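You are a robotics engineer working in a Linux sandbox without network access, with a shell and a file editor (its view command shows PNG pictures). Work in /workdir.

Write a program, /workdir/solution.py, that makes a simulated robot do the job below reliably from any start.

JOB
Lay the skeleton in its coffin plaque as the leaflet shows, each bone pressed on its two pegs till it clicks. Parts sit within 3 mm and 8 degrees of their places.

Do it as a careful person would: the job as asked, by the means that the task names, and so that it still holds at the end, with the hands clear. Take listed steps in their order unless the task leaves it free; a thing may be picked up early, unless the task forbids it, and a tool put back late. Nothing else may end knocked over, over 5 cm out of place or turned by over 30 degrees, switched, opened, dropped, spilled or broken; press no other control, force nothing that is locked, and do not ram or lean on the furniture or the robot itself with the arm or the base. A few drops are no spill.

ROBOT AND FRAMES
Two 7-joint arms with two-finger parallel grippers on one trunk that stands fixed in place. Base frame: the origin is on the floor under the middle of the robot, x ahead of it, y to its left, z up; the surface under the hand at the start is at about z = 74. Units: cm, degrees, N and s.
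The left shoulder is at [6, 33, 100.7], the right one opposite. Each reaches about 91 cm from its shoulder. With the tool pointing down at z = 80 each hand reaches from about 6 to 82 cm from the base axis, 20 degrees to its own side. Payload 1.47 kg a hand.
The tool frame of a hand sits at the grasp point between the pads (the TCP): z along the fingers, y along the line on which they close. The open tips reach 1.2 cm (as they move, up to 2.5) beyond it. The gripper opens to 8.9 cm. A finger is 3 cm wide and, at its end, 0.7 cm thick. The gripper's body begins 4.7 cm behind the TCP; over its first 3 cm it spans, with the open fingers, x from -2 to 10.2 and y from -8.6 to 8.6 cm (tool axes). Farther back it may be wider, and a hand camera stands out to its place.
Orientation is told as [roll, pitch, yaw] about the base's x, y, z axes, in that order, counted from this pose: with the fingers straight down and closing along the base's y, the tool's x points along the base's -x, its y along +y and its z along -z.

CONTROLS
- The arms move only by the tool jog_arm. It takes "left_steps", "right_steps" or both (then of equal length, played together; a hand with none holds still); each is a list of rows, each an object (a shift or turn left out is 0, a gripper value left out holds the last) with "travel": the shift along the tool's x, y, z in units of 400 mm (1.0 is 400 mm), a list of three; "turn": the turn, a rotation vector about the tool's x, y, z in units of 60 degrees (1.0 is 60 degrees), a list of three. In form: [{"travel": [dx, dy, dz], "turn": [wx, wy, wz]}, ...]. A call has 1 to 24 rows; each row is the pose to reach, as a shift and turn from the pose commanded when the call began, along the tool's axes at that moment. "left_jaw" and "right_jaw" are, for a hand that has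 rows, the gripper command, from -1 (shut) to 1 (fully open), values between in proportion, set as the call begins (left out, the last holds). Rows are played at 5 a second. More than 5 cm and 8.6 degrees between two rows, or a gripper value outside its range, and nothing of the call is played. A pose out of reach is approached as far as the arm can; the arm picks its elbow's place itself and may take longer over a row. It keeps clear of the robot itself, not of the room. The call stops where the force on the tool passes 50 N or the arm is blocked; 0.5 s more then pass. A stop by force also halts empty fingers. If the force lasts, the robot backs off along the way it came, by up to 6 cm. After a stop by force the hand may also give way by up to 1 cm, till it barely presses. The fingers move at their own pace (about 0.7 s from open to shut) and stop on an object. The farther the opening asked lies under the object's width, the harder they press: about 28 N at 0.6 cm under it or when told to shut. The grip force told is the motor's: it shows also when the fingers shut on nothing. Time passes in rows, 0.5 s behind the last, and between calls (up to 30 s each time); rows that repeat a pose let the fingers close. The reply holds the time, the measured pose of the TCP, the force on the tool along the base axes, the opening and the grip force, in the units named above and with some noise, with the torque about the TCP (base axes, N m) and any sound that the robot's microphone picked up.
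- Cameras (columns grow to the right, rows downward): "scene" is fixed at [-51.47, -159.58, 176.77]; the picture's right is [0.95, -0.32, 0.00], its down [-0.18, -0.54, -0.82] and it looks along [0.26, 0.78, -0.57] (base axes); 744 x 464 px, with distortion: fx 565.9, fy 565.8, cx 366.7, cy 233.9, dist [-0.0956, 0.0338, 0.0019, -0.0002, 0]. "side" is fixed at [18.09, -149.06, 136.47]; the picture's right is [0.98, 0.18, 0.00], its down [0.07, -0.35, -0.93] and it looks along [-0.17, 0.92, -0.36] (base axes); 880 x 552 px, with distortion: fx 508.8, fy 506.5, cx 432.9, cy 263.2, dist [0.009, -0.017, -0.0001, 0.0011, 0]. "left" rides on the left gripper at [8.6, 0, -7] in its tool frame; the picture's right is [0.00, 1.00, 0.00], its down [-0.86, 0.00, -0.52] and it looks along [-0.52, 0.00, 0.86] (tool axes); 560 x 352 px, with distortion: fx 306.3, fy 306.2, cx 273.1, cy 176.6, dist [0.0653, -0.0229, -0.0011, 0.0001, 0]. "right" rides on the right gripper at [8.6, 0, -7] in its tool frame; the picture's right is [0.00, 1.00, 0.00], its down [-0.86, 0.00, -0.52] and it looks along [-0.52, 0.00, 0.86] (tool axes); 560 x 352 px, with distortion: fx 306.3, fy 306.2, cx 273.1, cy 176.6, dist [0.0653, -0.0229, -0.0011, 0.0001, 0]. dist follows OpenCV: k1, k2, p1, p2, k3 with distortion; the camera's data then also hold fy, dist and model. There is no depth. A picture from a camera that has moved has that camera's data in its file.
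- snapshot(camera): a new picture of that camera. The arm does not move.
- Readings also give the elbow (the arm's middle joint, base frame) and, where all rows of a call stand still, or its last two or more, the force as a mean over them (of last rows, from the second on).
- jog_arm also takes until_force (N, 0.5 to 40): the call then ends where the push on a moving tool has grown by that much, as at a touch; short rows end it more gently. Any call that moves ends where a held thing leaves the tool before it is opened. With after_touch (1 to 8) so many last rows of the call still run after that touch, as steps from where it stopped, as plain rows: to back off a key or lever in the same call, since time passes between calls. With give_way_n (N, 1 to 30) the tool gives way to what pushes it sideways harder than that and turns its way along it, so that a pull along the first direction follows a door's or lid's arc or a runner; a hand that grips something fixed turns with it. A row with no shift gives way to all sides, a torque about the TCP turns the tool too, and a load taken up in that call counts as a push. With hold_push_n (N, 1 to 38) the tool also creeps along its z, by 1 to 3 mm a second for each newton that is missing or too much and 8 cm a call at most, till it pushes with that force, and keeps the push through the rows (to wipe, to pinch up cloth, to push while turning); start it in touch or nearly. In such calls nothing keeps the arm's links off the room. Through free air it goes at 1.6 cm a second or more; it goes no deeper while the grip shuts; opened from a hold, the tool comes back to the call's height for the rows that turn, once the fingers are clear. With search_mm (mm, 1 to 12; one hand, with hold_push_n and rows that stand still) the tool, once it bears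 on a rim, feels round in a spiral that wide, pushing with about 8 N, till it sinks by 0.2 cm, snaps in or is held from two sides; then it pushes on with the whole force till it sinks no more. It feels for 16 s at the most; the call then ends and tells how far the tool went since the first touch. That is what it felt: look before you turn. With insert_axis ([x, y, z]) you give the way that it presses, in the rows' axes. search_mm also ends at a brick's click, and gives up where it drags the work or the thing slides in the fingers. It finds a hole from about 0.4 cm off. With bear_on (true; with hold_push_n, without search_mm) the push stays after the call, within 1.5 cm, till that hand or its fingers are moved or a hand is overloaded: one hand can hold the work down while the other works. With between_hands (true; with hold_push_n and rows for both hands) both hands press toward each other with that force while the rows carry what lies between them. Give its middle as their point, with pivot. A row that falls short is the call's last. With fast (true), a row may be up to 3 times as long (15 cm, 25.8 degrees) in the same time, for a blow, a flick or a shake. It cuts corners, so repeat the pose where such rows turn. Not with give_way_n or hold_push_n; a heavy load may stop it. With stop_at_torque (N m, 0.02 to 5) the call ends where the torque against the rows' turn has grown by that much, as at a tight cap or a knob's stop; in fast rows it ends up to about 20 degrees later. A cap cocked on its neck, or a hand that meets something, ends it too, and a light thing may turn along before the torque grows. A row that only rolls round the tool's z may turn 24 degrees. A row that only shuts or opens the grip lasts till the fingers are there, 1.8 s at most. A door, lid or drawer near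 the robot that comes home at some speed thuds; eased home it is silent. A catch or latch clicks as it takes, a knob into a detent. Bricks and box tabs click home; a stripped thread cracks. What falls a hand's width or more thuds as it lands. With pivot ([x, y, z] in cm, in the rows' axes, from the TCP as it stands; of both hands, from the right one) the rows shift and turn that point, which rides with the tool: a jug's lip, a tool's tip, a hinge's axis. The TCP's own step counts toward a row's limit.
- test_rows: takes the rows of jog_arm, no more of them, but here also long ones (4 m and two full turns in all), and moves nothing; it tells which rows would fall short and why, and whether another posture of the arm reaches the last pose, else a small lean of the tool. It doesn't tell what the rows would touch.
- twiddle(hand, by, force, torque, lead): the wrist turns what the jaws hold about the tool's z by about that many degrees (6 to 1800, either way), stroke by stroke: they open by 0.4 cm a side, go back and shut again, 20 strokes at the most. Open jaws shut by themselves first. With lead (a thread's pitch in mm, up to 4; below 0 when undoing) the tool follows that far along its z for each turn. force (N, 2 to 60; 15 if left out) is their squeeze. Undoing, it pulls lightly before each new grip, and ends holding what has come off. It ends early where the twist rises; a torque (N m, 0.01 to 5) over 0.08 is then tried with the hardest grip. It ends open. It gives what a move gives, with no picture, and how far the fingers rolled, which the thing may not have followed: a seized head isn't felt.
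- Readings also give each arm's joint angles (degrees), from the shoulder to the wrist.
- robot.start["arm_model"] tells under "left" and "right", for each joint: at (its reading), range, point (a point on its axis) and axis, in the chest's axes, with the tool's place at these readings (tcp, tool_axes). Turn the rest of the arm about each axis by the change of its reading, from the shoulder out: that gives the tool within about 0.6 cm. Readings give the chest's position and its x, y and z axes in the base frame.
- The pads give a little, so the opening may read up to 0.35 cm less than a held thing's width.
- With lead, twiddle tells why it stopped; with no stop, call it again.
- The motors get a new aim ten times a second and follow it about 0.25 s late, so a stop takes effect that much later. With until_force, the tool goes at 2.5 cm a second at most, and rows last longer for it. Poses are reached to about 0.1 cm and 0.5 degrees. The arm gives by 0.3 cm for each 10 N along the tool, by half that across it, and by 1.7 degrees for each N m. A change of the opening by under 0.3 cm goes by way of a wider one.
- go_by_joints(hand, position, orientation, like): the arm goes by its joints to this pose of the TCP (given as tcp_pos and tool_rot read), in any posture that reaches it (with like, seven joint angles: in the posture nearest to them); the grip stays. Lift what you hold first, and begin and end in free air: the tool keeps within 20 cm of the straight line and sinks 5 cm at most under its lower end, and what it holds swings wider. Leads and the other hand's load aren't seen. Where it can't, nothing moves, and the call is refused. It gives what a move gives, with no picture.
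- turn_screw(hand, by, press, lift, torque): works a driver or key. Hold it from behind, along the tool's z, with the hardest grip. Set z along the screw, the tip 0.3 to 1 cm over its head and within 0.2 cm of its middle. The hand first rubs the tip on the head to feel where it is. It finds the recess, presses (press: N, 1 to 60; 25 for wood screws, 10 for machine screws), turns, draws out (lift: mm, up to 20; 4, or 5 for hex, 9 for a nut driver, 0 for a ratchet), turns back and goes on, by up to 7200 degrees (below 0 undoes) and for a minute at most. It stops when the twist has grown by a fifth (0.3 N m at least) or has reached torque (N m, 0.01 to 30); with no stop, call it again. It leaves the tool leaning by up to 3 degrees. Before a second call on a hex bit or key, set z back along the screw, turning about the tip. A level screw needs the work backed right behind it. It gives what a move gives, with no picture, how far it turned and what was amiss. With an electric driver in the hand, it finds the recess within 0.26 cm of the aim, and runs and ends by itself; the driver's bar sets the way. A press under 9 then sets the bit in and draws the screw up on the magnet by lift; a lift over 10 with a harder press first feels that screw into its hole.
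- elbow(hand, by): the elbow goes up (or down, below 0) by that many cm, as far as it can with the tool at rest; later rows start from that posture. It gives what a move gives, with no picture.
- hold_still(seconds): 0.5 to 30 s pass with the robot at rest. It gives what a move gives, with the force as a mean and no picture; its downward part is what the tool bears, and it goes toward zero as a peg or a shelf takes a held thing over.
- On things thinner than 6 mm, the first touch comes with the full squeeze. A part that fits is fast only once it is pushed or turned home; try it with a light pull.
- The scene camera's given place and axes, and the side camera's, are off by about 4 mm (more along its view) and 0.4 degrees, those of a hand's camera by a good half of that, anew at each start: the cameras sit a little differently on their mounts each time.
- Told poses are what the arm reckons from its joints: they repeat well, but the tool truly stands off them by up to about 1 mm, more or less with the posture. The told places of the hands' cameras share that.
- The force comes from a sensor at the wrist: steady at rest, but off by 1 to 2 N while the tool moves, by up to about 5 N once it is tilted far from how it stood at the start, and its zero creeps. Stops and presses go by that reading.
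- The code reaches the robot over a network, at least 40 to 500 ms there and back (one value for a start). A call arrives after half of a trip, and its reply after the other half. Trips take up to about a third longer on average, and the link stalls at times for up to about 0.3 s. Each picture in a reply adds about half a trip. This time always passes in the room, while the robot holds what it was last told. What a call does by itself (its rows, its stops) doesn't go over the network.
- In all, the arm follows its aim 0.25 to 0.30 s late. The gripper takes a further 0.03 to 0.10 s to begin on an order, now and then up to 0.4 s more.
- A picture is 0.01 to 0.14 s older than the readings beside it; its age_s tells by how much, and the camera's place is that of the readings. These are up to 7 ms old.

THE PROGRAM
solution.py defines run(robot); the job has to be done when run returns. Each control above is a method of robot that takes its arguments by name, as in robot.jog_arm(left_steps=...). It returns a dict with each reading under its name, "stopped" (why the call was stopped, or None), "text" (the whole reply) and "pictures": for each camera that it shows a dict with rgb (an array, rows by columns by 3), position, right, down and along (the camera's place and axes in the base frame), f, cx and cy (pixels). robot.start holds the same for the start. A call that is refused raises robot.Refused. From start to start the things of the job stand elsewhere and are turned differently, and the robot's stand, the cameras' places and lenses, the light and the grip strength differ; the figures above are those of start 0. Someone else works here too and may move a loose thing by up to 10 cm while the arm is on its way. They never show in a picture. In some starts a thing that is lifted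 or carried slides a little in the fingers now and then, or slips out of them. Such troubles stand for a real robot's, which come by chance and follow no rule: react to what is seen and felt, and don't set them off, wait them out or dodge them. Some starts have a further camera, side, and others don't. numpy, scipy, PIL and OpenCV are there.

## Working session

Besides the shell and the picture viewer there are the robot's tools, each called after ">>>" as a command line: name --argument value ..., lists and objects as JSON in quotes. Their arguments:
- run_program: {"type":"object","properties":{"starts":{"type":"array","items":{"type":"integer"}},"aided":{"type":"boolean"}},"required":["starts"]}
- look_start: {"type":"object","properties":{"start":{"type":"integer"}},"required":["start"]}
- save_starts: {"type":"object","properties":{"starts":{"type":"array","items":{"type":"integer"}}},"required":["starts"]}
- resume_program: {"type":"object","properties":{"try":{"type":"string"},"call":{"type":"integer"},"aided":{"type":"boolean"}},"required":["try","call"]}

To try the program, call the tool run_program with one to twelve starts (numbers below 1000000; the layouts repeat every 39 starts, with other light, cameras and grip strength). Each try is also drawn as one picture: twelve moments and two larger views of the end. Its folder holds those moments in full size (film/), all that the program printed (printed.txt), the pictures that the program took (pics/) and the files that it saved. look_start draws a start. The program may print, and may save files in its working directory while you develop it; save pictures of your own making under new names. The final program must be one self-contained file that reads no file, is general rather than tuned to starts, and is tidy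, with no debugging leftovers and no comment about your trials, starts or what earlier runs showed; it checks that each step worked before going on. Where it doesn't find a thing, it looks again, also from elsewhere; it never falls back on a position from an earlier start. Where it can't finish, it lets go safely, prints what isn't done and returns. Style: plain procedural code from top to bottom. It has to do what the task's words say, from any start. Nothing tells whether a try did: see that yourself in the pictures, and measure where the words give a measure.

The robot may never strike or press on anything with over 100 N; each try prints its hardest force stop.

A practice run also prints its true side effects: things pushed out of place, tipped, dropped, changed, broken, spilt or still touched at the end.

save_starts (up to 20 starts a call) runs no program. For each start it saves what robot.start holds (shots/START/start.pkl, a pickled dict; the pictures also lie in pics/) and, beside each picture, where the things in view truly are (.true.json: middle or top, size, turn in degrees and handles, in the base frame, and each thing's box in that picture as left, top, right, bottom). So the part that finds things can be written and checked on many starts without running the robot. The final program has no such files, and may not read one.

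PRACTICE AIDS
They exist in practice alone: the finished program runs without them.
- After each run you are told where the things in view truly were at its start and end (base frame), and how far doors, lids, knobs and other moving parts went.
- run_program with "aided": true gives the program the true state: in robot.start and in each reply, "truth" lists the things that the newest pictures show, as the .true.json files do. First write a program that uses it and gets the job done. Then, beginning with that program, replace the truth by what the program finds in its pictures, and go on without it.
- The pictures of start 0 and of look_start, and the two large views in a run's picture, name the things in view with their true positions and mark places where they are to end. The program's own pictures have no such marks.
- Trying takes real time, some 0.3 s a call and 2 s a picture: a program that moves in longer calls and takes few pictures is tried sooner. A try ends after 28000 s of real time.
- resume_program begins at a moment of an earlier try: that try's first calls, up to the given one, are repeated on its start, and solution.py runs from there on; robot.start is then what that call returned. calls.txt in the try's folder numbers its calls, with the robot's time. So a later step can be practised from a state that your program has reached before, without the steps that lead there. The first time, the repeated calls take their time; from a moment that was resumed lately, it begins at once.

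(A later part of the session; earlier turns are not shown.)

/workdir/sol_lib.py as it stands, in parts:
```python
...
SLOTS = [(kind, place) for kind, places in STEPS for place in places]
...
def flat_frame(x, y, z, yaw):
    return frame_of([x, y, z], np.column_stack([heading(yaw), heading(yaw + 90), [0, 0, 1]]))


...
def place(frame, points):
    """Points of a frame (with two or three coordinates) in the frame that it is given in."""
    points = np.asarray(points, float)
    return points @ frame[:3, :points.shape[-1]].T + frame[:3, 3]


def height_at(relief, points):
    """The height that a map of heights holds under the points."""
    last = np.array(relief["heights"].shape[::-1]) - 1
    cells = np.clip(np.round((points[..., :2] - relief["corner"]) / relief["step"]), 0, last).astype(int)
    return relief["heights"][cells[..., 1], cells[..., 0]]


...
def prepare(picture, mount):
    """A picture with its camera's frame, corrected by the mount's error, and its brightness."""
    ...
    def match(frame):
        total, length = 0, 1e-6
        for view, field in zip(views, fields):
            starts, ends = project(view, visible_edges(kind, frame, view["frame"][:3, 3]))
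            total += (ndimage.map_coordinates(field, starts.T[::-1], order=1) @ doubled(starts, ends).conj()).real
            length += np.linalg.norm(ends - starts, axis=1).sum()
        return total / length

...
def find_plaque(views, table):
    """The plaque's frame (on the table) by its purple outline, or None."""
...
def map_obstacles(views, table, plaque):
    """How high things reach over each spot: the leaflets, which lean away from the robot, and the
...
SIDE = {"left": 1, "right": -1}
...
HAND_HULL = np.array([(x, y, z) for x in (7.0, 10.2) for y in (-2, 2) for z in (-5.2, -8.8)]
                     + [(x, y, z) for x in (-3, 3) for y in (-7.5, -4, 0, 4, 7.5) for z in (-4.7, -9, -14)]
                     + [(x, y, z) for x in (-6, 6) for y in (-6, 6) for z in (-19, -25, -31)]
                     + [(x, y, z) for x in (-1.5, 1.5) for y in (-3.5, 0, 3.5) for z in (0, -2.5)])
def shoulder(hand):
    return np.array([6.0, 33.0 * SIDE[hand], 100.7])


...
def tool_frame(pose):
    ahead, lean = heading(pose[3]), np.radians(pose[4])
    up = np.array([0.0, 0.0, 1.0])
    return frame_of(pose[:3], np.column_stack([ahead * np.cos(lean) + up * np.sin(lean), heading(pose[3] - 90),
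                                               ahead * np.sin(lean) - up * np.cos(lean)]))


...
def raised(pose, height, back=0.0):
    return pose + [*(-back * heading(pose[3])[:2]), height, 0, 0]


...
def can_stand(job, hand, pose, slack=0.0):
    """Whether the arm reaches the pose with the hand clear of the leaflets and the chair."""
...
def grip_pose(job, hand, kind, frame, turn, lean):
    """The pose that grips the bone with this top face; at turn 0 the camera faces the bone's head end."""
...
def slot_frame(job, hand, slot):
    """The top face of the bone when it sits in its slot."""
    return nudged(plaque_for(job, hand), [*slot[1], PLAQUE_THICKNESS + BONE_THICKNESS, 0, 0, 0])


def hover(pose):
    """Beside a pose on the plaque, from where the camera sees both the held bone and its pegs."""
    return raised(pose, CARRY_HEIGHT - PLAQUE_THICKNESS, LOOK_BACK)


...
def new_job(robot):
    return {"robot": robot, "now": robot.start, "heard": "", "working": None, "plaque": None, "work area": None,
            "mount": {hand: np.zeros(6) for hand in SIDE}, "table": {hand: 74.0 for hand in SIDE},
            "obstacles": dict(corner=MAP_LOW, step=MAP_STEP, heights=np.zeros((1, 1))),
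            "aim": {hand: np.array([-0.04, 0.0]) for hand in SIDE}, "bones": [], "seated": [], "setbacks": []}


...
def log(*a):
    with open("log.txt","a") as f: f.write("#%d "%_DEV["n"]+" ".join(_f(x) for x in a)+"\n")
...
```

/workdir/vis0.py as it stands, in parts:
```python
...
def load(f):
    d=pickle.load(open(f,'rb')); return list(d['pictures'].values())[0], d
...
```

```bash
cd /workdir && for s in 30 32 34 35 36 37 38 21 33 9 16; do echo == $s; grep -E "LOST|SLID|RESCUE|fallen |NO PLAN|not there|pegs not|REFUSED|travel short|NOTE|sits .* False|^#[0-9]+ plaque" runs/015_start$s/log.txt | cut -c1-250 | head -30; done
```

```text
== 30
#358 sits foot False 0.50 0.00 [-0.11, 0.07]
#360 plaque [69.35, 0.6] -89.40 was [69.17, 0.63] -90.01
#368 fallen fits [[0.89,[57.74, 2.56, 75.78],True],[0.43,[61.8, -1.46, 76.5],True],[0.40,[60.24, 5.62, 77.39],True]]
#368 fallen foot 4 [57.74, 2.56, 75.78] normal [-0.02, -0.0, 1.0] votes [1.75,0] true [[[57.70,2.60,75.80],0],[[57.70,-1.20,75.80],0]]
#368 sits foot False 0.37 0.00 [0.11, -0.51]
#370 plaque [69.35, 0.6] -89.40 was [69.17, 0.63] -90.01
#378 fallen fits [[0.88,[57.73, -1.22, 75.8],True],[0.49,[57.7, -1.35, 76.21],False],[0.41,[57.34, 4.83, 75.37],False]]
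#378 fallen foot 4 [57.73, -1.22, 75.8] normal [-0.0, -0.03, 1.0] votes [1.79,0] true [[[57.70,2.60,75.80],0],[[57.70,-1.20,75.80],0]]
== 32
#31 travel short right 0 [52.25, -4.47, 84.21, 31.67, 35.0] True [52.33, -4.54, 84.21, 31.66, 34.9] None [-133.60,-16.70,175.40,129.70,80.40,-4.90,-71.10]
#380 sits foot False 0.36 0.00 [0.05, -0.31]
#382 plaque [59.3, -1.1] -89.00 was [59.05, -0.99] -89.89
#390 fallen fits [[0.88,[47.61, -2.97, 75.79],True],[0.45,[47.56, -2.81, 76.29],False],[0.39,[52.08, -2.87, 76.73],True]]
#390 fallen foot 4 [47.61, -2.97, 75.79] normal [0.0, 0.05, 1.0] votes [1.98,0] true [[[47.60,-2.90,75.80],0],[[47.60,0.90,75.80],0]]
== 34
#11 travel short left 0 [66.48, 34.94, 92.91, -0.0, 53.0] True [66.44, 34.91, 92.85, -0.24, 52.8] None [-170.00,-15.80,162.00,134.40,-22.40,-24.10,19.80]
#49 travel short left 0 [39.61, -3.44, 81.82, -187.89, 10.0] True [39.6, -3.47, 81.81, -187.87, 9.9] None [52.90,54.20,-18.00,65.10,-159.50,-72.10,25.10]
#346 sits shin False 0.48 0.00 [-0.07, 0.02]
#348 plaque [59.2, 14.0] -89.60 was [59.03, 14.06] -89.69
#356 fallen fits [[0.94,[51.37, 12.1, 75.81],True],[0.45,[56.71, 16.0, 76.95],True],[0.42,[51.42, 16.05, 76.47],False]]
#356 fallen shin 4 [51.37, 12.1, 75.81] normal [-0.01, 0.03, 1.0] votes [2.44,0] true [[[51.30,12.10,75.80],0],[[51.30,15.90,75.80],0]]
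#356 sits foot False 0.08 0.00 [0.01, 0.18]
#358 plaque [59.2, 14.0] -89.80 was [59.03, 14.06] -89.69
#366 fallen fits [[0.90,[47.57, 12.11, 75.78],True],[0.43,[50.97, 15.45, 76.52],True],[0.41,[50.92, 16.04, 76.64],False]]
#366 fallen foot 4 [47.57, 12.11, 75.78] normal [0.01, 0.03, 1.0] votes [2.09,0] true [[[47.50,15.90,75.80],0],[[47.50,12.10,75.80],0]]
== 35
#31 travel short right 0 [55.67, -2.35, 84.21, 31.68, 35.0] True [55.74, -2.29, 84.26, 31.66, 34.8] None [-127.10,-22.00,166.30,124.50,64.40,-0.60,-54.50]
#378 sits shin False 0.23 0.00 [0.11, 0.14]
#380 plaque [62.61, 0.86] -97.40 was [62.38, 0.83] -98.33
#388 fallen fits [[0.93,[54.54, 0.09, 75.83],True],[0.41,[55.13, 3.65, 76.53],False],[0.36,[58.32, 7.04, 77.09],True]]
#388 fallen shin 4 [54.54, 0.09, 75.83] normal [-0.0, 0.01, 1.0] votes [2.20,0] true [[[55.10,3.90,75.80],0],[[54.50,0.10,75.80],0]]
#388 sits foot False 0.07 0.00 [-0.06, 0.06]
#390 plaque [62.56, 0.87] -97.40 was [62.38, 0.83] -98.33
#398 fallen fits [[0.90,[50.81, 0.6, 75.84],True],[0.38,[54.61, 3.87, 76.58],False],[0.36,[55.35, 6.88, 77.29],True]]
#398 fallen foot 4 [50.81, 0.6, 75.84] normal [-0.02, 0.04, 1.0] votes [1.89,0] true [[[50.80,0.60,75.80],0],[[51.30,4.40,75.80],0]]
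== 36
#11 travel short left 0 [66.48, 35.0, 92.91, -0.0, 53.0] True [66.47, 35.01, 92.88, -0.16, 52.7] None [-171.00,-15.80,162.80,134.20,-23.00,-24.00,20.20]
#386 sits shin False 0.09 0.00 [0.16, -0.02]
#388 plaque [69.29, 14.19] -89.20 was [69.05, 14.1] -89.28
#396 fallen fits [[0.89,[61.46, 12.14, 75.79],True],[0.50,[61.5, 15.75, 76.55],False],[0.41,[63.24, 7.45, 76.42],True]]
#396 fallen shin 4 [61.46, 12.14, 75.79] normal [0.0, -0.05, 1.0] votes [2.39,0] true [[[61.50,15.90,75.80],0],[[61.50,12.10,75.80],0]]
#396 sits foot False 0.29 0.00 [0.21, 0.02]
#398 plaque [69.24, 14.19] -89.40 was [69.05, 14.1] -89.28
#406 fallen fits [[0.86,[57.68, 12.1, 75.8],True],[0.52,[57.66, 15.73, 76.61],True],[0.42,[61.94, 12.17, 76.32],False]]
#406 fallen foot 4 [57.68, 12.1, 75.8] normal [0.01, -0.05, 1.0] votes [1.87,0] true [[[57.80,12.00,75.80],0],[[57.70,15.80,75.80],0]]
== 37
#164 sits thigh False 0.23 0.38 [0.16, -0.41]
#166 plaque [69.05, -0.51] -90.20 was [68.95, -0.99] -90.02
#174 fallen fits [[0.99,[66.13, -2.34, 75.79],True],[0.50,[66.12, 1.31, 76.55],False],[0.41,[64.98, -7.14, 76.31],True]]
#174 fallen thigh 4 [66.13, -2.34, 75.79] normal [0.01, 0.03, 1.0] votes [2.23,0] true [[[66.20,1.50,75.80],0],[[66.20,-2.30,75.80],0]]
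#429 sits foot False 0.08 0.00 [-0.15, 0.01]
#431 plaque [69.0, -0.56] -90.00 was [68.95, -0.47] -90.69
#439 fallen fits [[0.89,[57.51, 1.53, 75.75],True],[0.40,[60.53, 4.56, 77.66],False],[0.39,[56.24, 5.45, 75.41],True]]
#439 fallen foot 4 [57.51, 1.53, 75.75] normal [0.01, 0.0, 1.0] votes [1.78,0] true [[[57.60,1.60,75.80],0],[[57.50,-2.20,75.80],0]]
#439 sits foot False 0.39 0.00 [0.04, 0.0]
#441 plaque [69.05, -0.56] -90.20 was [68.95, -0.47] -90.69
#449 fallen fits [[0.90,[57.48, -2.27, 75.73],True],[0.42,[60.84, 1.43, 76.28],False],[0.38,[55.26, -3.09, 76.41],True]]
#449 fallen foot 4 [57.48, -2.27, 75.73] normal [-0.01, 0.01, 1.0] votes [1.95,0] true [[[57.60,1.60,75.80],0],[[57.50,-2.20,75.80],0]]
== 38
#11 travel short left 0 [66.48, 34.1, 92.91, 0.0, 53.0] True [66.41, 34.12, 92.9, 0.32, 52.8] None [-157.40,-17.10,148.70,133.90,-27.30,-24.70,27.90]
#344 sits shin False 0.42 0.00 [-0.16, -0.01]
#346 plaque [59.36, 12.99] -91.60 was [59.21, 13.03] -91.47
#354 fallen fits [[0.93,[51.46, 11.36, 75.78],True],[0.43,[56.94, 15.09, 76.89],True],[0.40,[51.56, 15.07, 76.39],False]]
#354 fallen shin 4 [51.46, 11.36, 75.78] normal [0.01, 0.01, 1.0] votes [2.44,0] true [[[51.60,15.20,75.80],0],[[51.50,11.40,75.80],0]]
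#354 sits foot False 0.10 0.00 [0.02, -0.09]
#356 plaque [59.36, 12.99] -91.60 was [59.21, 13.03] -91.47
#364 fallen fits [[0.90,[47.71, 11.44, 75.76],True],[0.43,[52.31, 15.22, 76.66],True],[0.39,[55.91, 11.6, 76.85],True]]
#364 fallen foot 4 [47.71, 11.44, 75.76] normal [0.01, 0.03, 1.0] votes [2.20,0] true [[[47.80,15.30,75.80],0],[[47.70,11.50,75.80],0]]
== 21
#11 travel short left 0 [66.48, 35.75, 92.91, -0.0, 53.0] True [66.5, 35.69, 92.8, -0.26, 53.0] None [-174.60,-15.80,165.90,134.30,-22.20,-24.40,18.20]
#34 travel short right 0 [49.74, 10.3, 84.21, 44.71, 35.0] True [49.8, 10.31, 84.24, 44.77, 35.0] None [-106.20,-28.10,156.10,117.40,66.70,4.80,-54.20]
#79 NOTE jog_arm [stopped in row 9 (left hand): the held thing left the tool; the commanded pose is now the measured one]
#79 LOST stopped in row 9 (left hand): the held thing left the tool; the commanded pose is now the measured one
#82 plaque [55.79, 14.86] -89.60 was [55.61, 14.83] -90.14
#90 fallen fits [[0.27,[69.22, 12.66, 77.59],True],[0.24,[58.07, 7.76, 77.38],True],[0.23,[55.16, 8.67, 78.14],True]]
#98 fallen fits [[0.37,[59.63, 23.88, 76.86],True],[0.35,[55.5, 22.01, 77.73],True],[0.34,[54.23, 22.48, 77.13],True]]
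#106 fallen fits [[0.92,[58.0, -2.25, 74.59],True],[0.64,[58.01, -2.18, 74.98],True],[0.43,[58.44, -2.55, 74.94],True]]
#106 fallen skull 4 [58.0, -2.25, 74.59] normal [0.03, -0.01, 1.0] votes [2.25,0] true [[[58.00,-2.20,74.50],0]]
#114 fallen fits [[0.94,[57.99, -2.27, 74.61],True],[0.64,[58.05, -2.22, 74.99],True],[0.41,[58.44, -2.25, 74.73],True]]
#114 fallen skull 4 [57.99, -2.27, 74.61] normal [0.01, 0.01, 1.0] votes [2.38,0] true [[[58.00,-2.20,74.50],0]]
#226 NOTE jog_arm [stopped in row 11 (left hand): the held thing left the tool; the commanded pose is now the measured one]
#226 travel short left 0 [43.02, 12.91, 81.86, -0.01, 10.04] True [42.79, 11.96, 81.81, -4.24, 10.1] stopped in row 11 (left hand): the held thing left the tool; the commanded pose is now the measured one [12.90,2.00,17.50,145.80,-12.10,23.50,36.80]
#226 LOST stopped in row 11 (left hand): the held thing left the tool; the commanded pose is now the measured one
#229 plaque [55.8, 14.86] -89.80 was [55.56, 14.8] -90.07
#237 fallen fits [[0.92,[39.5, 8.2, 74.61],True],[0.55,[47.92, 16.52, 76.57],False],[0.41,[44.97, 8.94, 76.4],True]]
#237 fallen shin 4 [39.5, 8.2, 74.61] normal [0.02, 0.02, 1.0] votes [2.42,0] true [[[39.50,8.20,74.50],0]]
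#245 fallen fits [[0.92,[39.49, 8.19, 74.6],True],[0.42,[46.31, 8.79, 75.8],True],[0.41,[47.61, 8.53, 75.73],True]]
#245 fallen shin 4 [39.49, 8.19, 74.6] normal [0.02, 0.03, 1.0] votes [2.42,0] true [[[39.50,8.20,74.50],0]]
#445 sits shin False 0.64 0.00 [-0.25, 0.12]
#447 plaque [55.7, 14.9] -90.40 was [55.51, 14.82] -90.02
#455 fallen fits [[0.90,[47.82, 12.88, 75.8],True],[0.49,[47.9, 16.54, 76.55],False],[0.39,[49.04, 8.17, 75.81],True]]
#455 fallen shin 4 [47.82, 12.88, 75.8] normal [0.01, 0.05, 1.0] votes [2.34,0] true [[[47.90,16.70,75.80],0],[[47.90,12.90,75.80],0]]
#455 sits foot False 0.06 0.00 [0.29, -0.17]
#457 plaque [55.75, 14.75] -89.20 was [55.51, 14.82] -90.02
#465 fallen fits [[0.90,[44.05, 12.88, 75.79],True],[0.51,[44.13, 16.55, 76.68],True],[0.43,[48.45, 12.69, 76.45],False]]
#465 fallen foot 4 [44.05, 12.88, 75.79] normal [0.0, 0.04, 1.0] votes [1.83,0] true [[[44.10,16.70,75.80],0],[[44.10,12.90,75.80],0]]
== 33
#11 travel short left 0 [66.48, 34.63, 92.91, 0.0, 53.0] True [66.39, 34.68, 92.91, -0.22, 53.0] None [-164.00,-16.30,155.30,134.20,-25.40,-24.80,23.90]
#165 sits thigh False 0.30 0.38 [-0.26, -0.04]
#167 plaque [56.81, 13.55] 176.00 was [56.32, 13.52] 176.47
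#175 fallen fits [[0.98,[55.0, 16.44, 75.78],True],[0.71,[58.81, 16.14, 76.39],False],[0.49,[49.86, 19.47, 74.6],True]]
#175 fallen thigh 4 [55.0, 16.44, 75.78] normal [0.01, 0.02, 1.0] votes [2.33,0] true [[[58.80,16.20,75.80],0],[[55.00,16.50,75.80],0]]
#205 LOST None
#208 plaque [56.65, 13.46] 175.80 was [56.69, 13.54] 176.01
#216 fallen fits [[0.86,[47.25, 27.17, 74.62],True],[0.42,[55.4, 27.97, 75.33],True],[0.39,[51.87, 24.42, 76.94],True]]
#216 fallen shin 4 [47.25, 27.17, 74.62] normal [0.06, -0.01, 1.0] votes [2.32,0] true [[[47.40,27.20,74.50],0]]
#224 fallen fits [[0.91,[47.3, 27.16, 74.64],True],[0.43,[54.52, 28.3, 75.76],True],[0.41,[54.6, 28.03, 75.53],True]]
#224 fallen shin 4 [47.3, 27.16, 74.64] normal [-0.01, -0.01, 1.0] votes [2.47,0] true [[[47.40,27.20,74.50],0]]
#275 travel short right 0 [55.23, 21.52, 82.02, 85.62, 21.98] True [55.24, 21.42, 82.05, 85.37, 22.0] None [-122.30,-53.20,159.30,69.80,41.90,48.20,-63.70]
#388 travel short left 0 [65.88, 43.75, 81.9, -41.46, 10.0] True [65.86, 43.81, 81.97, -41.58, 9.9] None [-155.70,-42.40,134.20,96.80,47.40,54.40,-82.90]
== 9
#46 plaque [55.24, -1.31] -89.00 was [59.4, -5.39] -88.78
#177 sits thigh False 0.88 0.22 [-0.39, -0.03]
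#179 plaque [55.2, -0.45] -89.40 was [54.92, -0.73] -89.23
#187 fallen fits [[0.97,[52.17, -2.32, 75.77],False],[0.41,[47.91, -5.72, 77.3],True],[0.39,[53.53, -6.45, 77.62],True]]
#187 fallen thigh 4 [52.17, -2.34, 75.79] normal [0.0, 0.08, 1.0] votes [2.18,0] true [[[52.30,1.30,75.80],0],[[52.30,-2.50,75.80],0]]
#296 SLID
#315 SLID
#434 NOTE jog_arm [stopped in row 19 (left hand): the held thing left the tool; the commanded pose is now the measured one]
#434 LOST stopped in row 19 (left hand): the held thing left the tool; the commanded pose is now the measured one
#437 plaque [55.3, -0.61] -89.20 was [55.13, -0.59] -90.20
#445 fallen fits [[0.80,[46.77, 7.64, 74.62],True],[0.40,[43.87, 4.65, 76.84],True],[0.38,[43.16, 5.3, 75.23],True]]
#445 fallen hand 4 [46.77, 7.64, 74.62] normal [-0.0, -0.03, 1.0] votes [-1.11,0] true [[[46.70,7.70,74.50],180]]
#445 RESCUE hand=left pose=[46.75, 7.54, 77.12, -104.2, -26.0] width=2.81 overlap=0.69 way=[left,1,1] slope=0.01 lean=60 tilt=95.85 cost=90.49
#468 fallen fits [[0.81,[39.47, -11.68, 75.06],True],[0.68,[39.48, -11.72, 75.44],True],[0.31,[41.22, -3.7, 76.68],True]]
#468 fallen hand 4 [39.47, -11.68, 75.06] normal [-0.89, -0.46, 0.01] votes [0,0.23] true [[[39.60,-11.80,75.00],90]]
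#468 RESCUE hand=right pose=[40.51, -11.14, 76.96, 27.38, -14.0] width=2.83 overlap=0.63 way=[right,1,1] slope=0.07 lean=60 tilt=16.80 cost=24.21
#489 fallen fits [[0.76,[40.05, -11.76, 74.55],True],[0.47,[39.93, -11.63, 74.9],True],[0.29,[40.57, -3.52, 75.1],False]]
#489 fallen hand 4 [40.05, -11.76, 74.55] normal [0.02, 0.03, 1.0] votes [2.01,0] true [[[40.10,-11.90,74.50],0]]
#512 sits foot False 0.34 0.00 [0.21, 0.53]
#514 plaque [55.3, -0.59] -90.00 was [55.13, -0.59] -90.18
#522 fallen fits [[0.93,[43.68, 1.38, 75.82],True],[0.46,[43.21, 4.22, 76.93],True],[0.43,[42.99, 5.01, 75.79],True]]
#522 fallen foot 4 [43.68, 1.38, 75.82] normal [0.0, -0.02, 1.0] votes [2.04,0] true [[[43.60,1.40,75.80],0],[[43.60,-2.40,75.80],0]]
== 16
#31 travel short right 0 [56.98, -4.15, 84.21, 29.5, 35.0] True [56.97, -4.11, 84.18, 29.57, 35.1] None [-125.40,-23.00,162.40,123.00,71.80,0.80,-60.60]
#137 sits thigh False 0.82 0.22 [0.34, -0.03]
#139 plaque [64.19, -1.35] -89.60 was [63.96, -0.99] -89.94
#147 fallen fits [[0.96,[61.15, -3.29, 75.78],False],[0.40,[53.16, -7.49, 75.19],True],[0.35,[59.73, -8.21, 75.75],True]]
#149 plaque [64.19, -1.3] -89.40 was [63.96, -0.99] -89.94
#157 fallen fits [[0.97,[61.17, -3.3, 75.79],False],[0.39,[54.59, -7.45, 75.59],True],[0.38,[64.51, -8.97, 76.29],True]]
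#161 fallen fits [[0.58,[83.89, -8.53, 77.35],False],[0.55,[77.3, -2.5, 77.54],True],[0.51,[67.92, -8.51, 75.81],True]]
#161 fallen thigh 2 [77.44, -3.23, 77.08] normal [0.98, -0.0, 0.19] votes [0,0] true []
#161 RESCUE hand=right pose=[77.62, -3.23, 78.76, 0.84, 22.0] width=5.06 overlap=0.81 way=[right,1,-1] slope=0.07 lean=60 tilt=40.86 cost=36.13
#172 fallen fits [[0.58,[77.49, -1.02, 77.88],False],[0.54,[84.16, -8.66, 77.15],True],[0.47,[77.44, -1.37, 75.81],False]]
#172 fallen thigh 2 [85.08, -6.06, 75.42] normal [0.25, 0.96, 0.15] votes [0,0] true []
#176 fallen fits [[0.53,[83.9, -8.62, 76.95],True],[0.48,[83.95, -8.57, 77.06],True],[0.43,[76.99, -7.64, 76.44],True]]
#176 fallen thigh 2 [83.9, -8.62, 76.95] normal [0.65, 0.76, 0.07] votes [0,0] true []
#176 RESCUE None
#201 sits thigh False 0.90 0.31 [-0.45, -0.02]
#203 plaque [64.1, -1.1] -89.40 was [64.0, -1.42] -89.60
#211 fallen fits [[0.91,[61.13, -2.89, 75.92],False],[0.60,[61.16, 0.75, 76.23],True],[0.44,[59.36, 5.17, 76.71],True]]
#211 fallen thigh 4 [61.16, 0.75, 76.23] normal [0.06, 0.43, 0.9] votes [0.02,0] true [[[61.20,1.00,75.80],0],[[61.10,-2.80,75.80],0]]
#213 plaque [64.1, -1.1] -89.20 was [64.0, -1.42] -89.60
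#221 fallen fits [[0.90,[61.14, 0.93, 75.89],False],[0.55,[61.12, 0.86, 76.1],True],[0.39,[62.73, 5.12, 77.4],True]]
#221 fallen thigh 4 [61.15, 0.83, 75.97] normal [-0.0, 0.17, 0.99] votes [1.94,0] true [[[61.20,1.00,75.80],0],[[61.10,-2.80,75.80],0]]
#221 RESCUE hand=left pose=[61.8, 0.83, 78.19, 0.41, 10.0] width=2.04 overlap=0.64 way=[left,0,-1] slope=0.17 lean=10 tilt=0.03 cost=14.21
#227 NOTE jog_arm [heard: pop]
#242 fallen fits [[0.87,[51.99, 12.07, 74.68],True],[0.45,[52.04, 12.05, 75.33],True],[0.36,[57.71, 6.38, 75.23],True]]
#242 fallen thigh 4 [51.99, 12.07, 74.68] normal [0.0, -0.01, 1.0] votes [2.00,0] true [[[52.00,12.10,74.50],0]]
#260 NO PLAN thigh 0 0
#278 NO PLAN thigh 1 0
#285 travel short right 0 [62.95, -14.65, 92.88, 21.0, 53.0] True [63.01, -14.62, 92.84, 20.8, 53.1] None [-158.70,-14.60,171.50,136.10,-18.10,-24.70,13.50]
#298 travel short left 0 [62.95, 13.01, 92.96, -21.0, 53.0] True [62.97, 13.06, 93.0, -21.06, 53.1] None [-160.20,-14.70,176.50,135.70,-10.80,-23.80,7.90]
#302 NO PLAN thigh 2 0
```

```bash
cd /workdir && for sn in "37 150 166" "33 150 167" "16 122 139"; do set -- $sn; echo == $1; awk -v a=$2 -v b=$3 '{n=substr($1,2)+0; if(n>=a&&n<=b) print}' runs/015_start$1/log.txt | cut -c1-200; awk -v a=$2 -v b=$3 '{n=$1+0; if(n>=a&&n<=b) print}' runs/015_start$1/trace.txt | sed 's/q=\[[^]]*\]//' | cut -c1-200; done
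```

```text
== 37
#153 gripped thigh like 0.79 moved [-0.0, 0.03] 0.15 w 1.41 true [[0.13,0.02,0.07,0,1]]
#156 hover thigh like 0.85 moved [0.0, 0.01] 0.21 w 1.41 true [[0.14,-0.04,0.03,0,1]]
#156 pegs 12 [0.01, 0.02] 0.01 [68.95, -0.99] -90.02
#160 probe [0,0] [-0.02, 0.0] 0.30 False 
#161 pressed [-0.0, -0.06, 0.01, -0.02, -0.2] [-0.60,0.20,0.60] snap 1.41 aim [-0.01, -0.01]
#164 sits thigh False 0.23 0.38 [0.16, -0.41]
#166 plaque [69.05, -0.51] -90.20 was [68.95, -0.99] -90.02
150 jog_arm t=326.0 r [72.18, -25.24, 77.03] [-0.4, 10.5, 176.2] w=3.12 F=[-0.1, 0.6, 0.0]   
151 jog_arm t=327.6 r [72.18, -25.22, 77.01] [0.2, 10.4, 175.7] w=1.41 F=[-0.4, 0.7, 0.0]   
152 jog_arm t=329.1 r [72.18, -25.22, 77.0] [0.2, 10.4, 175.7] w=1.41 F=[-0.3, 0.7, 0.0]   
154 jog_arm t=330.9 r [72.17, -25.12, 81.7] [-0.3, 10.0, 176.5] w=1.41 F=[-0.4, 0.8, -0.3]   
155 jog_arm t=333.4 r [61.41, -2.95, 81.82] [0.1, 10.1, 179.7] w=1.41 F=[-0.3, 0.6, -0.2]   
157 jog_arm t=335.9 r [65.86, -2.89, 80.56] [0.1, 10.6, 179.7] w=1.41 F=[-0.3, 0.6, 0.2]   
158 jog_arm t=337.4 r [65.75, -2.87, 79.4] [-0.3, 10.6, 179.6] w=1.41 F=[-0.4, 0.4, 0.0]   
159 jog_arm t=338.7 r [65.86, -2.9, 79.41] [0.2, 10.5, 179.7] w=1.41 F=[-0.5, 0.7, 0.0]   
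160 jog_arm t=341.9 r [65.8, -2.89, 78.45] [0.1, 10.0, 179.7] w=1.41 F=[-0.3, 0.4, -0.2]   
161 jog_arm t=344.1 r [65.82, -2.95, 78.16] [-0.3, 10.2, 179.6] w=1.41 F=[-0.6, 0.2, 0.6]  stopped in row 7 (right hand): the force on the tool changed by as much as was asked; the commanded pose now 
162 jog_arm t=345.6 r [65.85, -2.77, 78.15] [0.1, 10.1, 179.7] w=2.7 F=[-0.3, 0.7, 0.1]   
163 jog_arm t=347.3 r [61.33, -3.03, 81.76] [-0.1, 10.5, 179.6] w=2.7 F=[-0.2, 0.7, -0.1]   
165 jog_arm t=350.2 r [64.77, -3.11, 97.93] [0.1, 24.7, -152.6] w=2.7 F=[-0.1, 0.7, 0.3]   
== 33
#151 touch True 74.03
#155 gripped thigh like 0.91 moved [-0.04, -0.08] 1.09 w 1.40 true [[-0.07,0.04,0.01,-1,2]]
#158 hover thigh like 0.80 moved [0.0, 0.01] -0.13 w 1.40 true [[-0.05,0.01,-0.07,0,2]]
#158 pegs 15 [0.0, 0.02] 0.02 [56.32, 13.52] 176.47
#161 probe [0,0] [-0.08, 0.02] 0.33 False 
#162 pressed [-0.05, -0.02, 0.01, 0.07, -0.18] [-0.80,0.10,0.30] snap 1.40 aim [-0.04, 0.03]
#165 sits thigh False 0.30 0.38 [-0.26, -0.04]
#167 plaque [56.81, 13.55] 176.00 was [56.32, 13.52] 176.47
150 jog_arm t=315.8 r [41.81, 0.07, 78.31] [0.1, 10.1, 177.2] w=3.12 F=[0.0, -0.2, -0.2]   
151 jog_arm t=319.1 r [41.8, 0.06, 76.71] [0.0, 9.9, 177.5] w=3.12 F=[-0.2, -0.1, 0.0]  stopped in row 13 (right hand): the force on the tool changed by as much as was asked; the commanded pose now li
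152 jog_arm t=320.1 r [41.79, 0.02, 77.04] [-0.1, 10.0, 177.5] w=3.12 F=[-0.4, -0.5, 0.1]   
153 jog_arm t=321.4 r [41.79, 0.01, 77.03] [-0.1, 10.0, 177.5] w=1.4 F=[-0.5, 0.0, 0.2]   
154 jog_arm t=322.7 r [41.79, 0.01, 77.03] [-0.1, 10.0, 177.5] w=1.4 F=[-0.5, 0.0, -0.1]   
156 jog_arm t=324.6 r [41.79, 0.12, 81.8] [-0.1, 10.0, 177.5] w=1.4 F=[-0.5, -0.2, -0.3]   
157 jog_arm t=328.1 r [54.06, 11.64, 81.69] [0.1, 9.9, -94.6] w=1.4 F=[-0.1, -0.2, -0.3]   
159 jog_arm t=329.8 r [54.47, 16.18, 80.56] [0.0, 9.7, -94.4] w=1.4 F=[-0.5, 0.2, 0.1]   
160 jog_arm t=331.1 r [54.54, 16.09, 79.42] [0.0, 9.8, -94.5] w=1.4 F=[0.0, -0.4, 0.3]   
161 jog_arm t=334.3 r [54.51, 16.06, 78.52] [-0.4, 10.1, -94.5] w=1.4 F=[-0.2, -0.4, 0.3]   
162 jog_arm t=336.4 r [54.48, 16.11, 78.2] [1.1, 9.8, -94.2] w=1.4 F=[-0.8, 0.1, 0.3]  stopped in row 7 (right hand): the force on the tool changed by as much as was asked; the commanded pose now lies
163 jog_arm t=337.8 r [54.52, 16.09, 78.19] [-1.0, 10.3, -94.6] w=2.69 F=[-0.5, -0.2, 0.0]   
164 jog_arm t=339.3 r [54.17, 11.66, 81.8] [0.1, 9.8, -94.4] w=2.69 F=[-0.2, -0.2, 0.0]   
166 jog_arm t=342.4 r [52.83, 10.28, 98.06] [-0.2, 25.2, -137.4] w=2.69 F=[-0.6, 0.0, 0.1]   
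== 16
#123 touch True 74.04
#127 gripped thigh like 0.68 moved [0.02, -0.01] 0.61 w 1.40 true [[0.01,0.08,0.08,0,1]]
#130 hover thigh like 0.82 moved [0.0, 0.01] 0.25 w 1.40 true [[0.11,-0.04,0.04,0,0]]
#130 pegs 14 [0.01, 0.02] 0.02 [63.96, -0.99] -89.94
#133 probe [0,0] [0.01, -0.03] 0.18 False 
#134 pressed [-0.03, -0.05, 0.01, -0.14, -0.36] [1.10,-0.40,-0.30] snap 1.40 aim [-0.04, -0.03]
#137 sits thigh False 0.82 0.22 [0.34, -0.03]
#139 plaque [64.19, -1.35] -89.60 was [63.96, -0.99] -89.94
122 jog_arm t=251.8 r [72.24, -21.92, 78.26] [-0.2, 9.9, -80.4] w=3.12 F=[0.3, 0.0, 0.0]   
123 jog_arm t=255.1 r [72.24, -21.95, 76.72] [0.2, 9.9, -80.8] w=3.17 F=[-0.1, -0.3, 1.0]  stopped in row 13 (right hand): the force on the tool changed by as much as was asked; the commanded pose now
124 jog_arm t=256.0 r [72.16, -21.97, 76.97] [0.2, 10.0, -80.3] w=3.12 F=[-0.3, 0.0, -0.4]   
125 jog_arm t=257.4 r [72.2, -21.96, 77.0] [-0.1, 10.3, -80.4] w=1.4 F=[0.2, 0.0, 0.2]   
126 jog_arm t=258.7 r [72.2, -21.95, 77.0] [-0.1, 10.3, -80.4] w=1.4 F=[0.1, -0.2, -0.1]   
128 jog_arm t=260.3 r [72.13, -22.04, 81.82] [0.1, 10.0, -80.8] w=1.4 F=[0.3, -0.4, -0.3]   
129 jog_arm t=264.3 r [56.49, -2.86, 81.73] [0.4, 10.3, 179.6] w=1.4 F=[0.5, -0.3, -0.5]   
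131 jog_arm t=266.0 r [60.93, -2.83, 80.55] [0.0, 10.5, 179.6] w=1.4 F=[0.5, -0.2, -0.6]   
132 jog_arm t=267.3 r [60.88, -2.93, 79.44] [0.0, 10.5, 179.1] w=1.4 F=[0.4, -0.4, -0.5]   
133 jog_arm t=270.6 r [60.94, -2.89, 78.35] [-0.2, 10.1, 179.0] w=1.4 F=[-0.2, -1.4, -0.5]   
134 jog_arm t=272.6 r [60.9, -2.91, 78.18] [0.3, 10.0, 179.2] w=1.4 F=[1.1, -0.4, -0.3]  stopped in row 7 (right hand): the force on the tool changed by as much as was asked; the commanded pose now li
135 jog_arm t=273.9 r [60.96, -2.86, 78.17] [-0.1, 10.2, 179.1] w=2.68 F=[0.2, -0.4, -0.3]   
136 jog_arm t=275.4 r [56.47, -2.79, 81.79] [-0.2, 10.3, 179.1] w=2.68 F=[0.8, -0.1, -0.4]   
138 jog_arm t=278.2 r [59.75, -3.26, 97.92] [0.2, 25.2, -150.8] w=2.68 F=[0.7, -0.4, -0.3]   
```

View /workdir/runs/015_start31/leaflets.png

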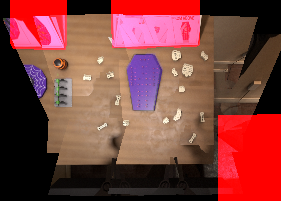

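```bash
cd /workdir; cat > v/r31.py <<'EOF'
import sys,pickle,glob,numpy as np
sys.path.insert(0,'/workdir')
import sol_lib as S
from sol_lib import *
S.log=lambda *a:None
fs=sorted(glob.glob('runs/015_start31/v*.pkl'))
ds=[pickle.load(open(f,'rb')) for f in fs[:8]]
views=[prepare(d['picture'],np.zeros(6)) for d in ds]
pl0=find_plaque(views,74.0); print(pl0[:2,3])
job=new_job(type('R',(),dict(start={}))())
job['obstacles']=map_obstacles(views,74.0,pl0)
h=job['obstacles']['heights']
print('profile y=-3',[(x,float(height_at(job['obstacles'],np.array([x,-3.0])).round(1))) for x in range(80,100,1)])
job['plaque']=flat_frame(71.5,-3.19,74,-91.69)
slot=SLOTS[1]
for hand in SIDE:
  for turn in (0,180):
    for lean in (6,14,22,26,30,34,38,42,46):
        pose=grip_pose(job,hand,'skull',slot_frame(job,hand,slot),turn,lean)
        fr=tool_frame(pose); tw=place(fr,[0,0,-24.7])-shoulder(hand); al=tw@fr[:3,2]; st=np.hypot(al,np.sqrt(tw@tw-al**2)-7.6)
        hull=place(fr,HAND_HULL); hh=height_at(job['obstacles'],hull)
        if turn==0: print(hand,turn,lean,pose.round(1),'stretch %.1f'%st,'clear %.1f'%np.where(hh>0,hull[:,2]-74-hh,99).min(),[can_stand(job,hand,p) for p in (pose,raised(pose,2),hover(pose))])
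EOF
python3 v/r31.py; python3 - <<'EOF'
import json,glob
for f in glob.glob('/workdir/shots/31/pics/*scene*.true.json'):
    for t in json.load(open(f))['things']:
        if 'bone' not in t['name'] and 'skeleton' not in t['name']: print(t)
EOF
```

```text
[68.78673833 -1.89975877]
profile y=-3 [(80, 0.0), (81, 0.0), (82, 0.0), (83, 0.0), (84, 0.0), (85, 0.0), (86, 0.9), (87, 2.7), (88, 4.5), (89, 6.3), (90, 8.1), (91, 9.9), (92, 11.7), (93, 13.5), (94, 15.3), (95, 17.1), (96, 18.9), (97, 20.7), (98, 22.5), (99, 24.3)]
left 0 6 [83.  -3.5 78.  -1.7  6. ] stretch 75.3 clear -2.4 [False, False, False]
left 0 14 [82.6 -3.5 78.1 -1.7 14. ] stretch 72.0 clear 0.8 [False, False, False]
left 0 22 [82.4 -3.5 78.2 -1.7 22. ] stretch 69.2 clear 4.7 [False, False, False]
left 0 26 [82.3 -3.5 78.2 -1.7 26. ] stretch 67.9 clear 6.2 [False, False, False]
left 0 30 [82.2 -3.5 78.3 -1.7 30. ] stretch 66.7 clear 8.5 [False, False, True]
left 0 34 [82.1 -3.5 78.3 -1.7 34. ] stretch 65.6 clear 10.7 [False, False, True]
left 0 38 [81.9 -3.5 78.2 -1.7 38. ] stretch 64.6 clear 11.9 [False, False, True]
left 0 42 [81.8 -3.5 78.2 -1.7 42. ] stretch 63.7 clear 14.0 [False, False, True]
left 0 46 [81.6 -3.5 78.2 -1.7 46. ] stretch 62.9 clear 99.0 [True, True, True]
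right 0 6 [83.  -3.5 78.  -1.7  6. ] stretch 72.5 clear -2.4 [False, False, False]
right 0 14 [82.6 -3.5 78.1 -1.7 14. ] stretch 69.2 clear 0.8 [False, False, False]
right 0 22 [82.4 -3.5 78.2 -1.7 22. ] stretch 66.4 clear 4.7 [False, False, True]
right 0 26 [82.3 -3.5 78.2 -1.7 26. ] stretch 65.1 clear 6.2 [False, False, True]
right 0 30 [82.2 -3.5 78.3 -1.7 30. ] stretch 63.9 clear 8.5 [False, False, True]
right 0 34 [82.1 -3.5 78.3 -1.7 34. ] stretch 62.7 clear 10.7 [True, True, True]
right 0 38 [81.9 -3.5 78.2 -1.7 38. ] stretch 61.7 clear 11.9 [True, True, True]
right 0 42 [81.8 -3.5 78.2 -1.7 42. ] stretch 60.8 clear 14.0 [True, True, True]
right 0 46 [81.6 -3.5 78.2 -1.7 46. ] stretch 60.1 clear 99.0 [True, True, True]
{'name': 'coffin plaque', 'centre': [68.9, -2.0, 75.0], 'size': [17.4, 28.0, 2.0], 'yaw': -91.0, 'tilt': 0, 'foot_top_z': [74.0, 76.0], 'box': [510, 211, 582, 237]}
```

```bash
cd /workdir && cat > v/shift.py <<'EOF'
import re,glob,sys,numpy as np,collections
rows=collections.defaultdict(list)
for f in sorted(sum((glob.glob(f'runs/{b}_start*/log.txt') for b in sys.argv[1:]),[])):
    last=None;plan=None;pend=None
    for l in open(f):
        m=re.match(r'#\d+ PLAN (.*?) hand=(\w+) turn=(-?\d+) lean=(\d+)',l)
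        if m: plan=m.groups()
        m=re.match(r'#(\d+) pegs \d+ \[.*?\] \S+ \[(.*?), (.*?)\] (\S+)',l)
        if m:
            p=np.array([float(m[2]),float(m[3])])
            if pend: rows[pend[0]].append((int(pend[1]),round(float(np.linalg.norm(p-last)),2),pend[2])); pend=None
            last=p
        if ' pressed ' in l and 'snap' in l: pend=(plan[0],plan[3],f.split('/')[1]+':'+l.split()[0]+' w='+l.split('snap')[1].split()[0])
for k,v in rows.items():
    a=np.array([x[1] for x in v]); print(k,len(v),'median',np.median(a),'big',[x for x in v if x[1]>0.22], 'leans',sorted(collections.Counter(x[0] for x in v).items()))
EOF
python3 v/shift.py 013; echo; python3 v/shift.py 015; sed -n '/^#242/,/^#400/p' runs/015_start16/log.txt | grep -vE "probe|touch|gripped|hover|pegs " | cut -c1-200 | head -50
```

```text
ribcage 12 median 0.04 big [(26, 0.26, '013_start25:#61 w=4.80')] leans [(10, 10), (14, 1), (26, 1)]
skull 12 median 0.06 big [] leans [(10, 9), (14, 1), (26, 1), (30, 1)]
pelvis 12 median 0.03 big [] leans [(10, 9), (18, 2), (22, 1)]
thigh 24 median 0.055 big [(10, 0.51, '013_start22:#134 w=1.36'), (10, 0.29, '013_start25:#141 w=1.36'), (10, 0.26, '013_start25:#163 w=1.36'), (10, 0.26, '013_start26:#143 w=1.40'), (10, 0.5, '013_start27:#140 w=1.36')] leans [(10, 22), (14, 1), (18, 1)]
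shin 24 median 0.03 big [(10, 0.25, '013_start25:#182 w=1.84')] leans [(10, 23), (22, 1)]
foot 23 median 0.07 big [(10, 0.26, '013_start25:#217 w=2.00')] leans [(10, 23)]
upper arm 24 median 0.035 big [(10, 0.28, '013_start25:#251 w=1.84')] leans [(10, 20), (14, 2), (18, 2)]
forearm 23 median 0.04 big [(10, 0.27, '013_start25:#286 w=1.84')] leans [(10, 23)]
hand 12 median 0.06 big [(10, 0.26, '013_start25:#322 w=2.20')] leans [(10, 12)]

ribcage 11 median 0.05 big [] leans [(10, 8), (14, 2), (18, 1)]
skull 11 median 0.05 big [] leans [(10, 5), (14, 1), (18, 3), (30, 2)]
pelvis 11 median 0.03 big [(10, 0.24, '015_start9:#132 w=5.40')] leans [(10, 11)]
thigh 24 median 0.07 big [(10, 0.43, '015_start16:#134 w=1.40'), (10, 0.73, '015_start16:#198 w=1.40'), (10, 0.81, '015_start16:#257 w=1.36'), (10, 0.37, '015_start33:#162 w=1.40'), (10, 0.54, '015_start37:#161 w=1.41'), (10, 0.31, '015_start9:#152 w=1.36'), (14, 0.34, '015_start9:#174 w=1.36')] leans [(10, 21), (14, 1), (18, 2)]
shin 22 median 0.03 big [] leans [(6, 1), (10, 20), (26, 1)]
foot 22 median 0.02 big [] leans [(6, 2), (10, 19), (22, 1)]
upper arm 22 median 0.04 big [(10, 0.3, '015_start9:#338 w=1.88'), (10, 0.31, '015_start9:#359 w=1.88')] leans [(10, 22)]
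forearm 22 median 0.035 big [(10, 0.28, '015_start9:#398 w=1.84')] leans [(10, 20), (14, 1), (22, 1)]
hand 11 median 0.04 big [] leans [(10, 11)]
#242 fallen fits [[0.87,[51.99, 12.07, 74.68],True],[0.45,[52.04, 12.05, 75.33],True],[0.36,[57.71, 6.38, 75.23],True]]
#242 fallen thigh 4 [51.99, 12.07, 74.68] normal [0.0, -0.01, 1.0] votes [2.00,0] true [[[52.00,12.10,74.50],0]]
#242 PLAN thigh hand=left turn=180 lean=10 slot=[thigh,[-1.90,-2.80]] cost=1.46 flip=-180 [51.99, 12.06] t 499.10
#244 close look thigh 0.93 [52.01, 12.06] 120.36 was [51.99, 12.06] print 0.85
#257 pressed [-0.05, 0.01, -0.02, 0.09, -0.05] [0.40,0.70,-0.10] snap 1.36 aim [-0.05, -0.0]
#260 sits thigh True 0.93 0.00 [0.0, -0.01]
#260 NO PLAN thigh 0 0
#278 NO PLAN thigh 1 0
#285 travel short right 0 [62.95, -14.65, 92.88, 21.0, 53.0] True [63.01, -14.62, 92.84, 20.8, 53.1] None [-158.70,-14.60,171.50,136.10,-18.10,-24.70,13.50]
#298 travel short left 0 [62.95, 13.01, 92.96, -21.0, 53.0] True [62.97, 13.06, 93.0, -21.06, 53.1] None [-160.20,-14.70,176.50,135.70,-10.80,-23.80,7.90]
#302 NO PLAN thigh 2 0
#304 plaque [63.7, -1.01] -89.40 was [63.59, -0.82] -90.32
#312 fallen fits [[0.90,[60.74, -2.76, 75.94],True],[0.44,[60.79, 0.9, 76.67],False],[0.37,[55.37, -5.89, 76.78],True]]
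#312 fallen thigh 4 [60.74, -2.76, 75.94] normal [0.01, -0.01, 1.0] votes [2.18,0] true [[[60.80,1.10,75.80],0],[[60.70,-2.70,75.80],0]]
#312 RESCUE hand=left pose=[61.38, -2.77, 78.29, -0.77, 10.0] width=1.89 overlap=0.65 way=[left,0,-1] slope=0.01 lean=10 tilt=0.35 cost=8.03
#315 rescue grip False [0.03, 0.09, -0.01, 0.28, 0.5]
#317 rescue held 1.84 True
#318 NOTE jog_arm [heard: pop]
#335 fallen fits [[0.92,[46.01, -11.91, 74.54],True],[0.53,[46.0, -12.02, 75.31],True],[0.36,[48.96, -3.48, 76.47],True]]
#335 fallen thigh 4 [46.01, -11.91, 74.54] normal [-0.0, 0.04, 1.0] votes [2.20,0] true [[[46.00,-11.90,74.50],0]]
#335 PLAN thigh hand=right turn=180 lean=10 slot=[thigh,[1.90,-2.80]] cost=1.71 flip=-180 [46.01, -11.89] t 757.20
#337 close look thigh 0.87 [46.0, -11.89] 97.09 was [46.01, -11.89] print 0.81
#350 pressed [-0.05, -0.01, -0.01, -0.23, 0.1] [1.30,0.00,-0.20] snap 1.36 aim [-0.04, -0.04]
#353 sits thigh True 0.91 0.00 [-0.04, -0.0]
#353 PLAN shin hand=right turn=0 lean=10 slot=[shin,[-1.90,-7.70]] cost=2.30 flip=0 [39.39, 18.06] t 793.90
#356 close look shin 0.85 [39.47, 18.14] 60.65 was [39.39, 18.06] print 0.84
#370 pressed [0.0, -0.05, 0.04, -0.05, -0.05] [0.40,0.20,-0.30] snap 1.84 aim [-0.04, -0.02]
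#373 sits shin True 0.79 0.00 [0.01, 0.02]
#373 PLAN shin hand=right turn=180 lean=10 slot=[shin,[1.90,-7.70]] cost=2.49 flip=-180 [77.06, -13.88] t 828.80
#375 close look shin 0.86 [76.99, -13.91] 126.64 was [77.06, -13.88] print 0.96
#389 pressed [-0.03, -0.02, -0.02, 0.06, -0.01] [0.30,-0.30,-0.20] snap 1.84 aim [-0.02, -0.03]
#392 sits shin True 0.81 0.00 [-0.02, -0.01]
#392 PLAN foot hand=right turn=0 lean=10 slot=[foot,[-1.90,-11.50]] cost=1.20 flip=0 [39.18, 4.3] t 858.30
#394 close look foot 0.90 [39.26, 4.42] 54.71 was [39.18, 4.3] print 0.92
```

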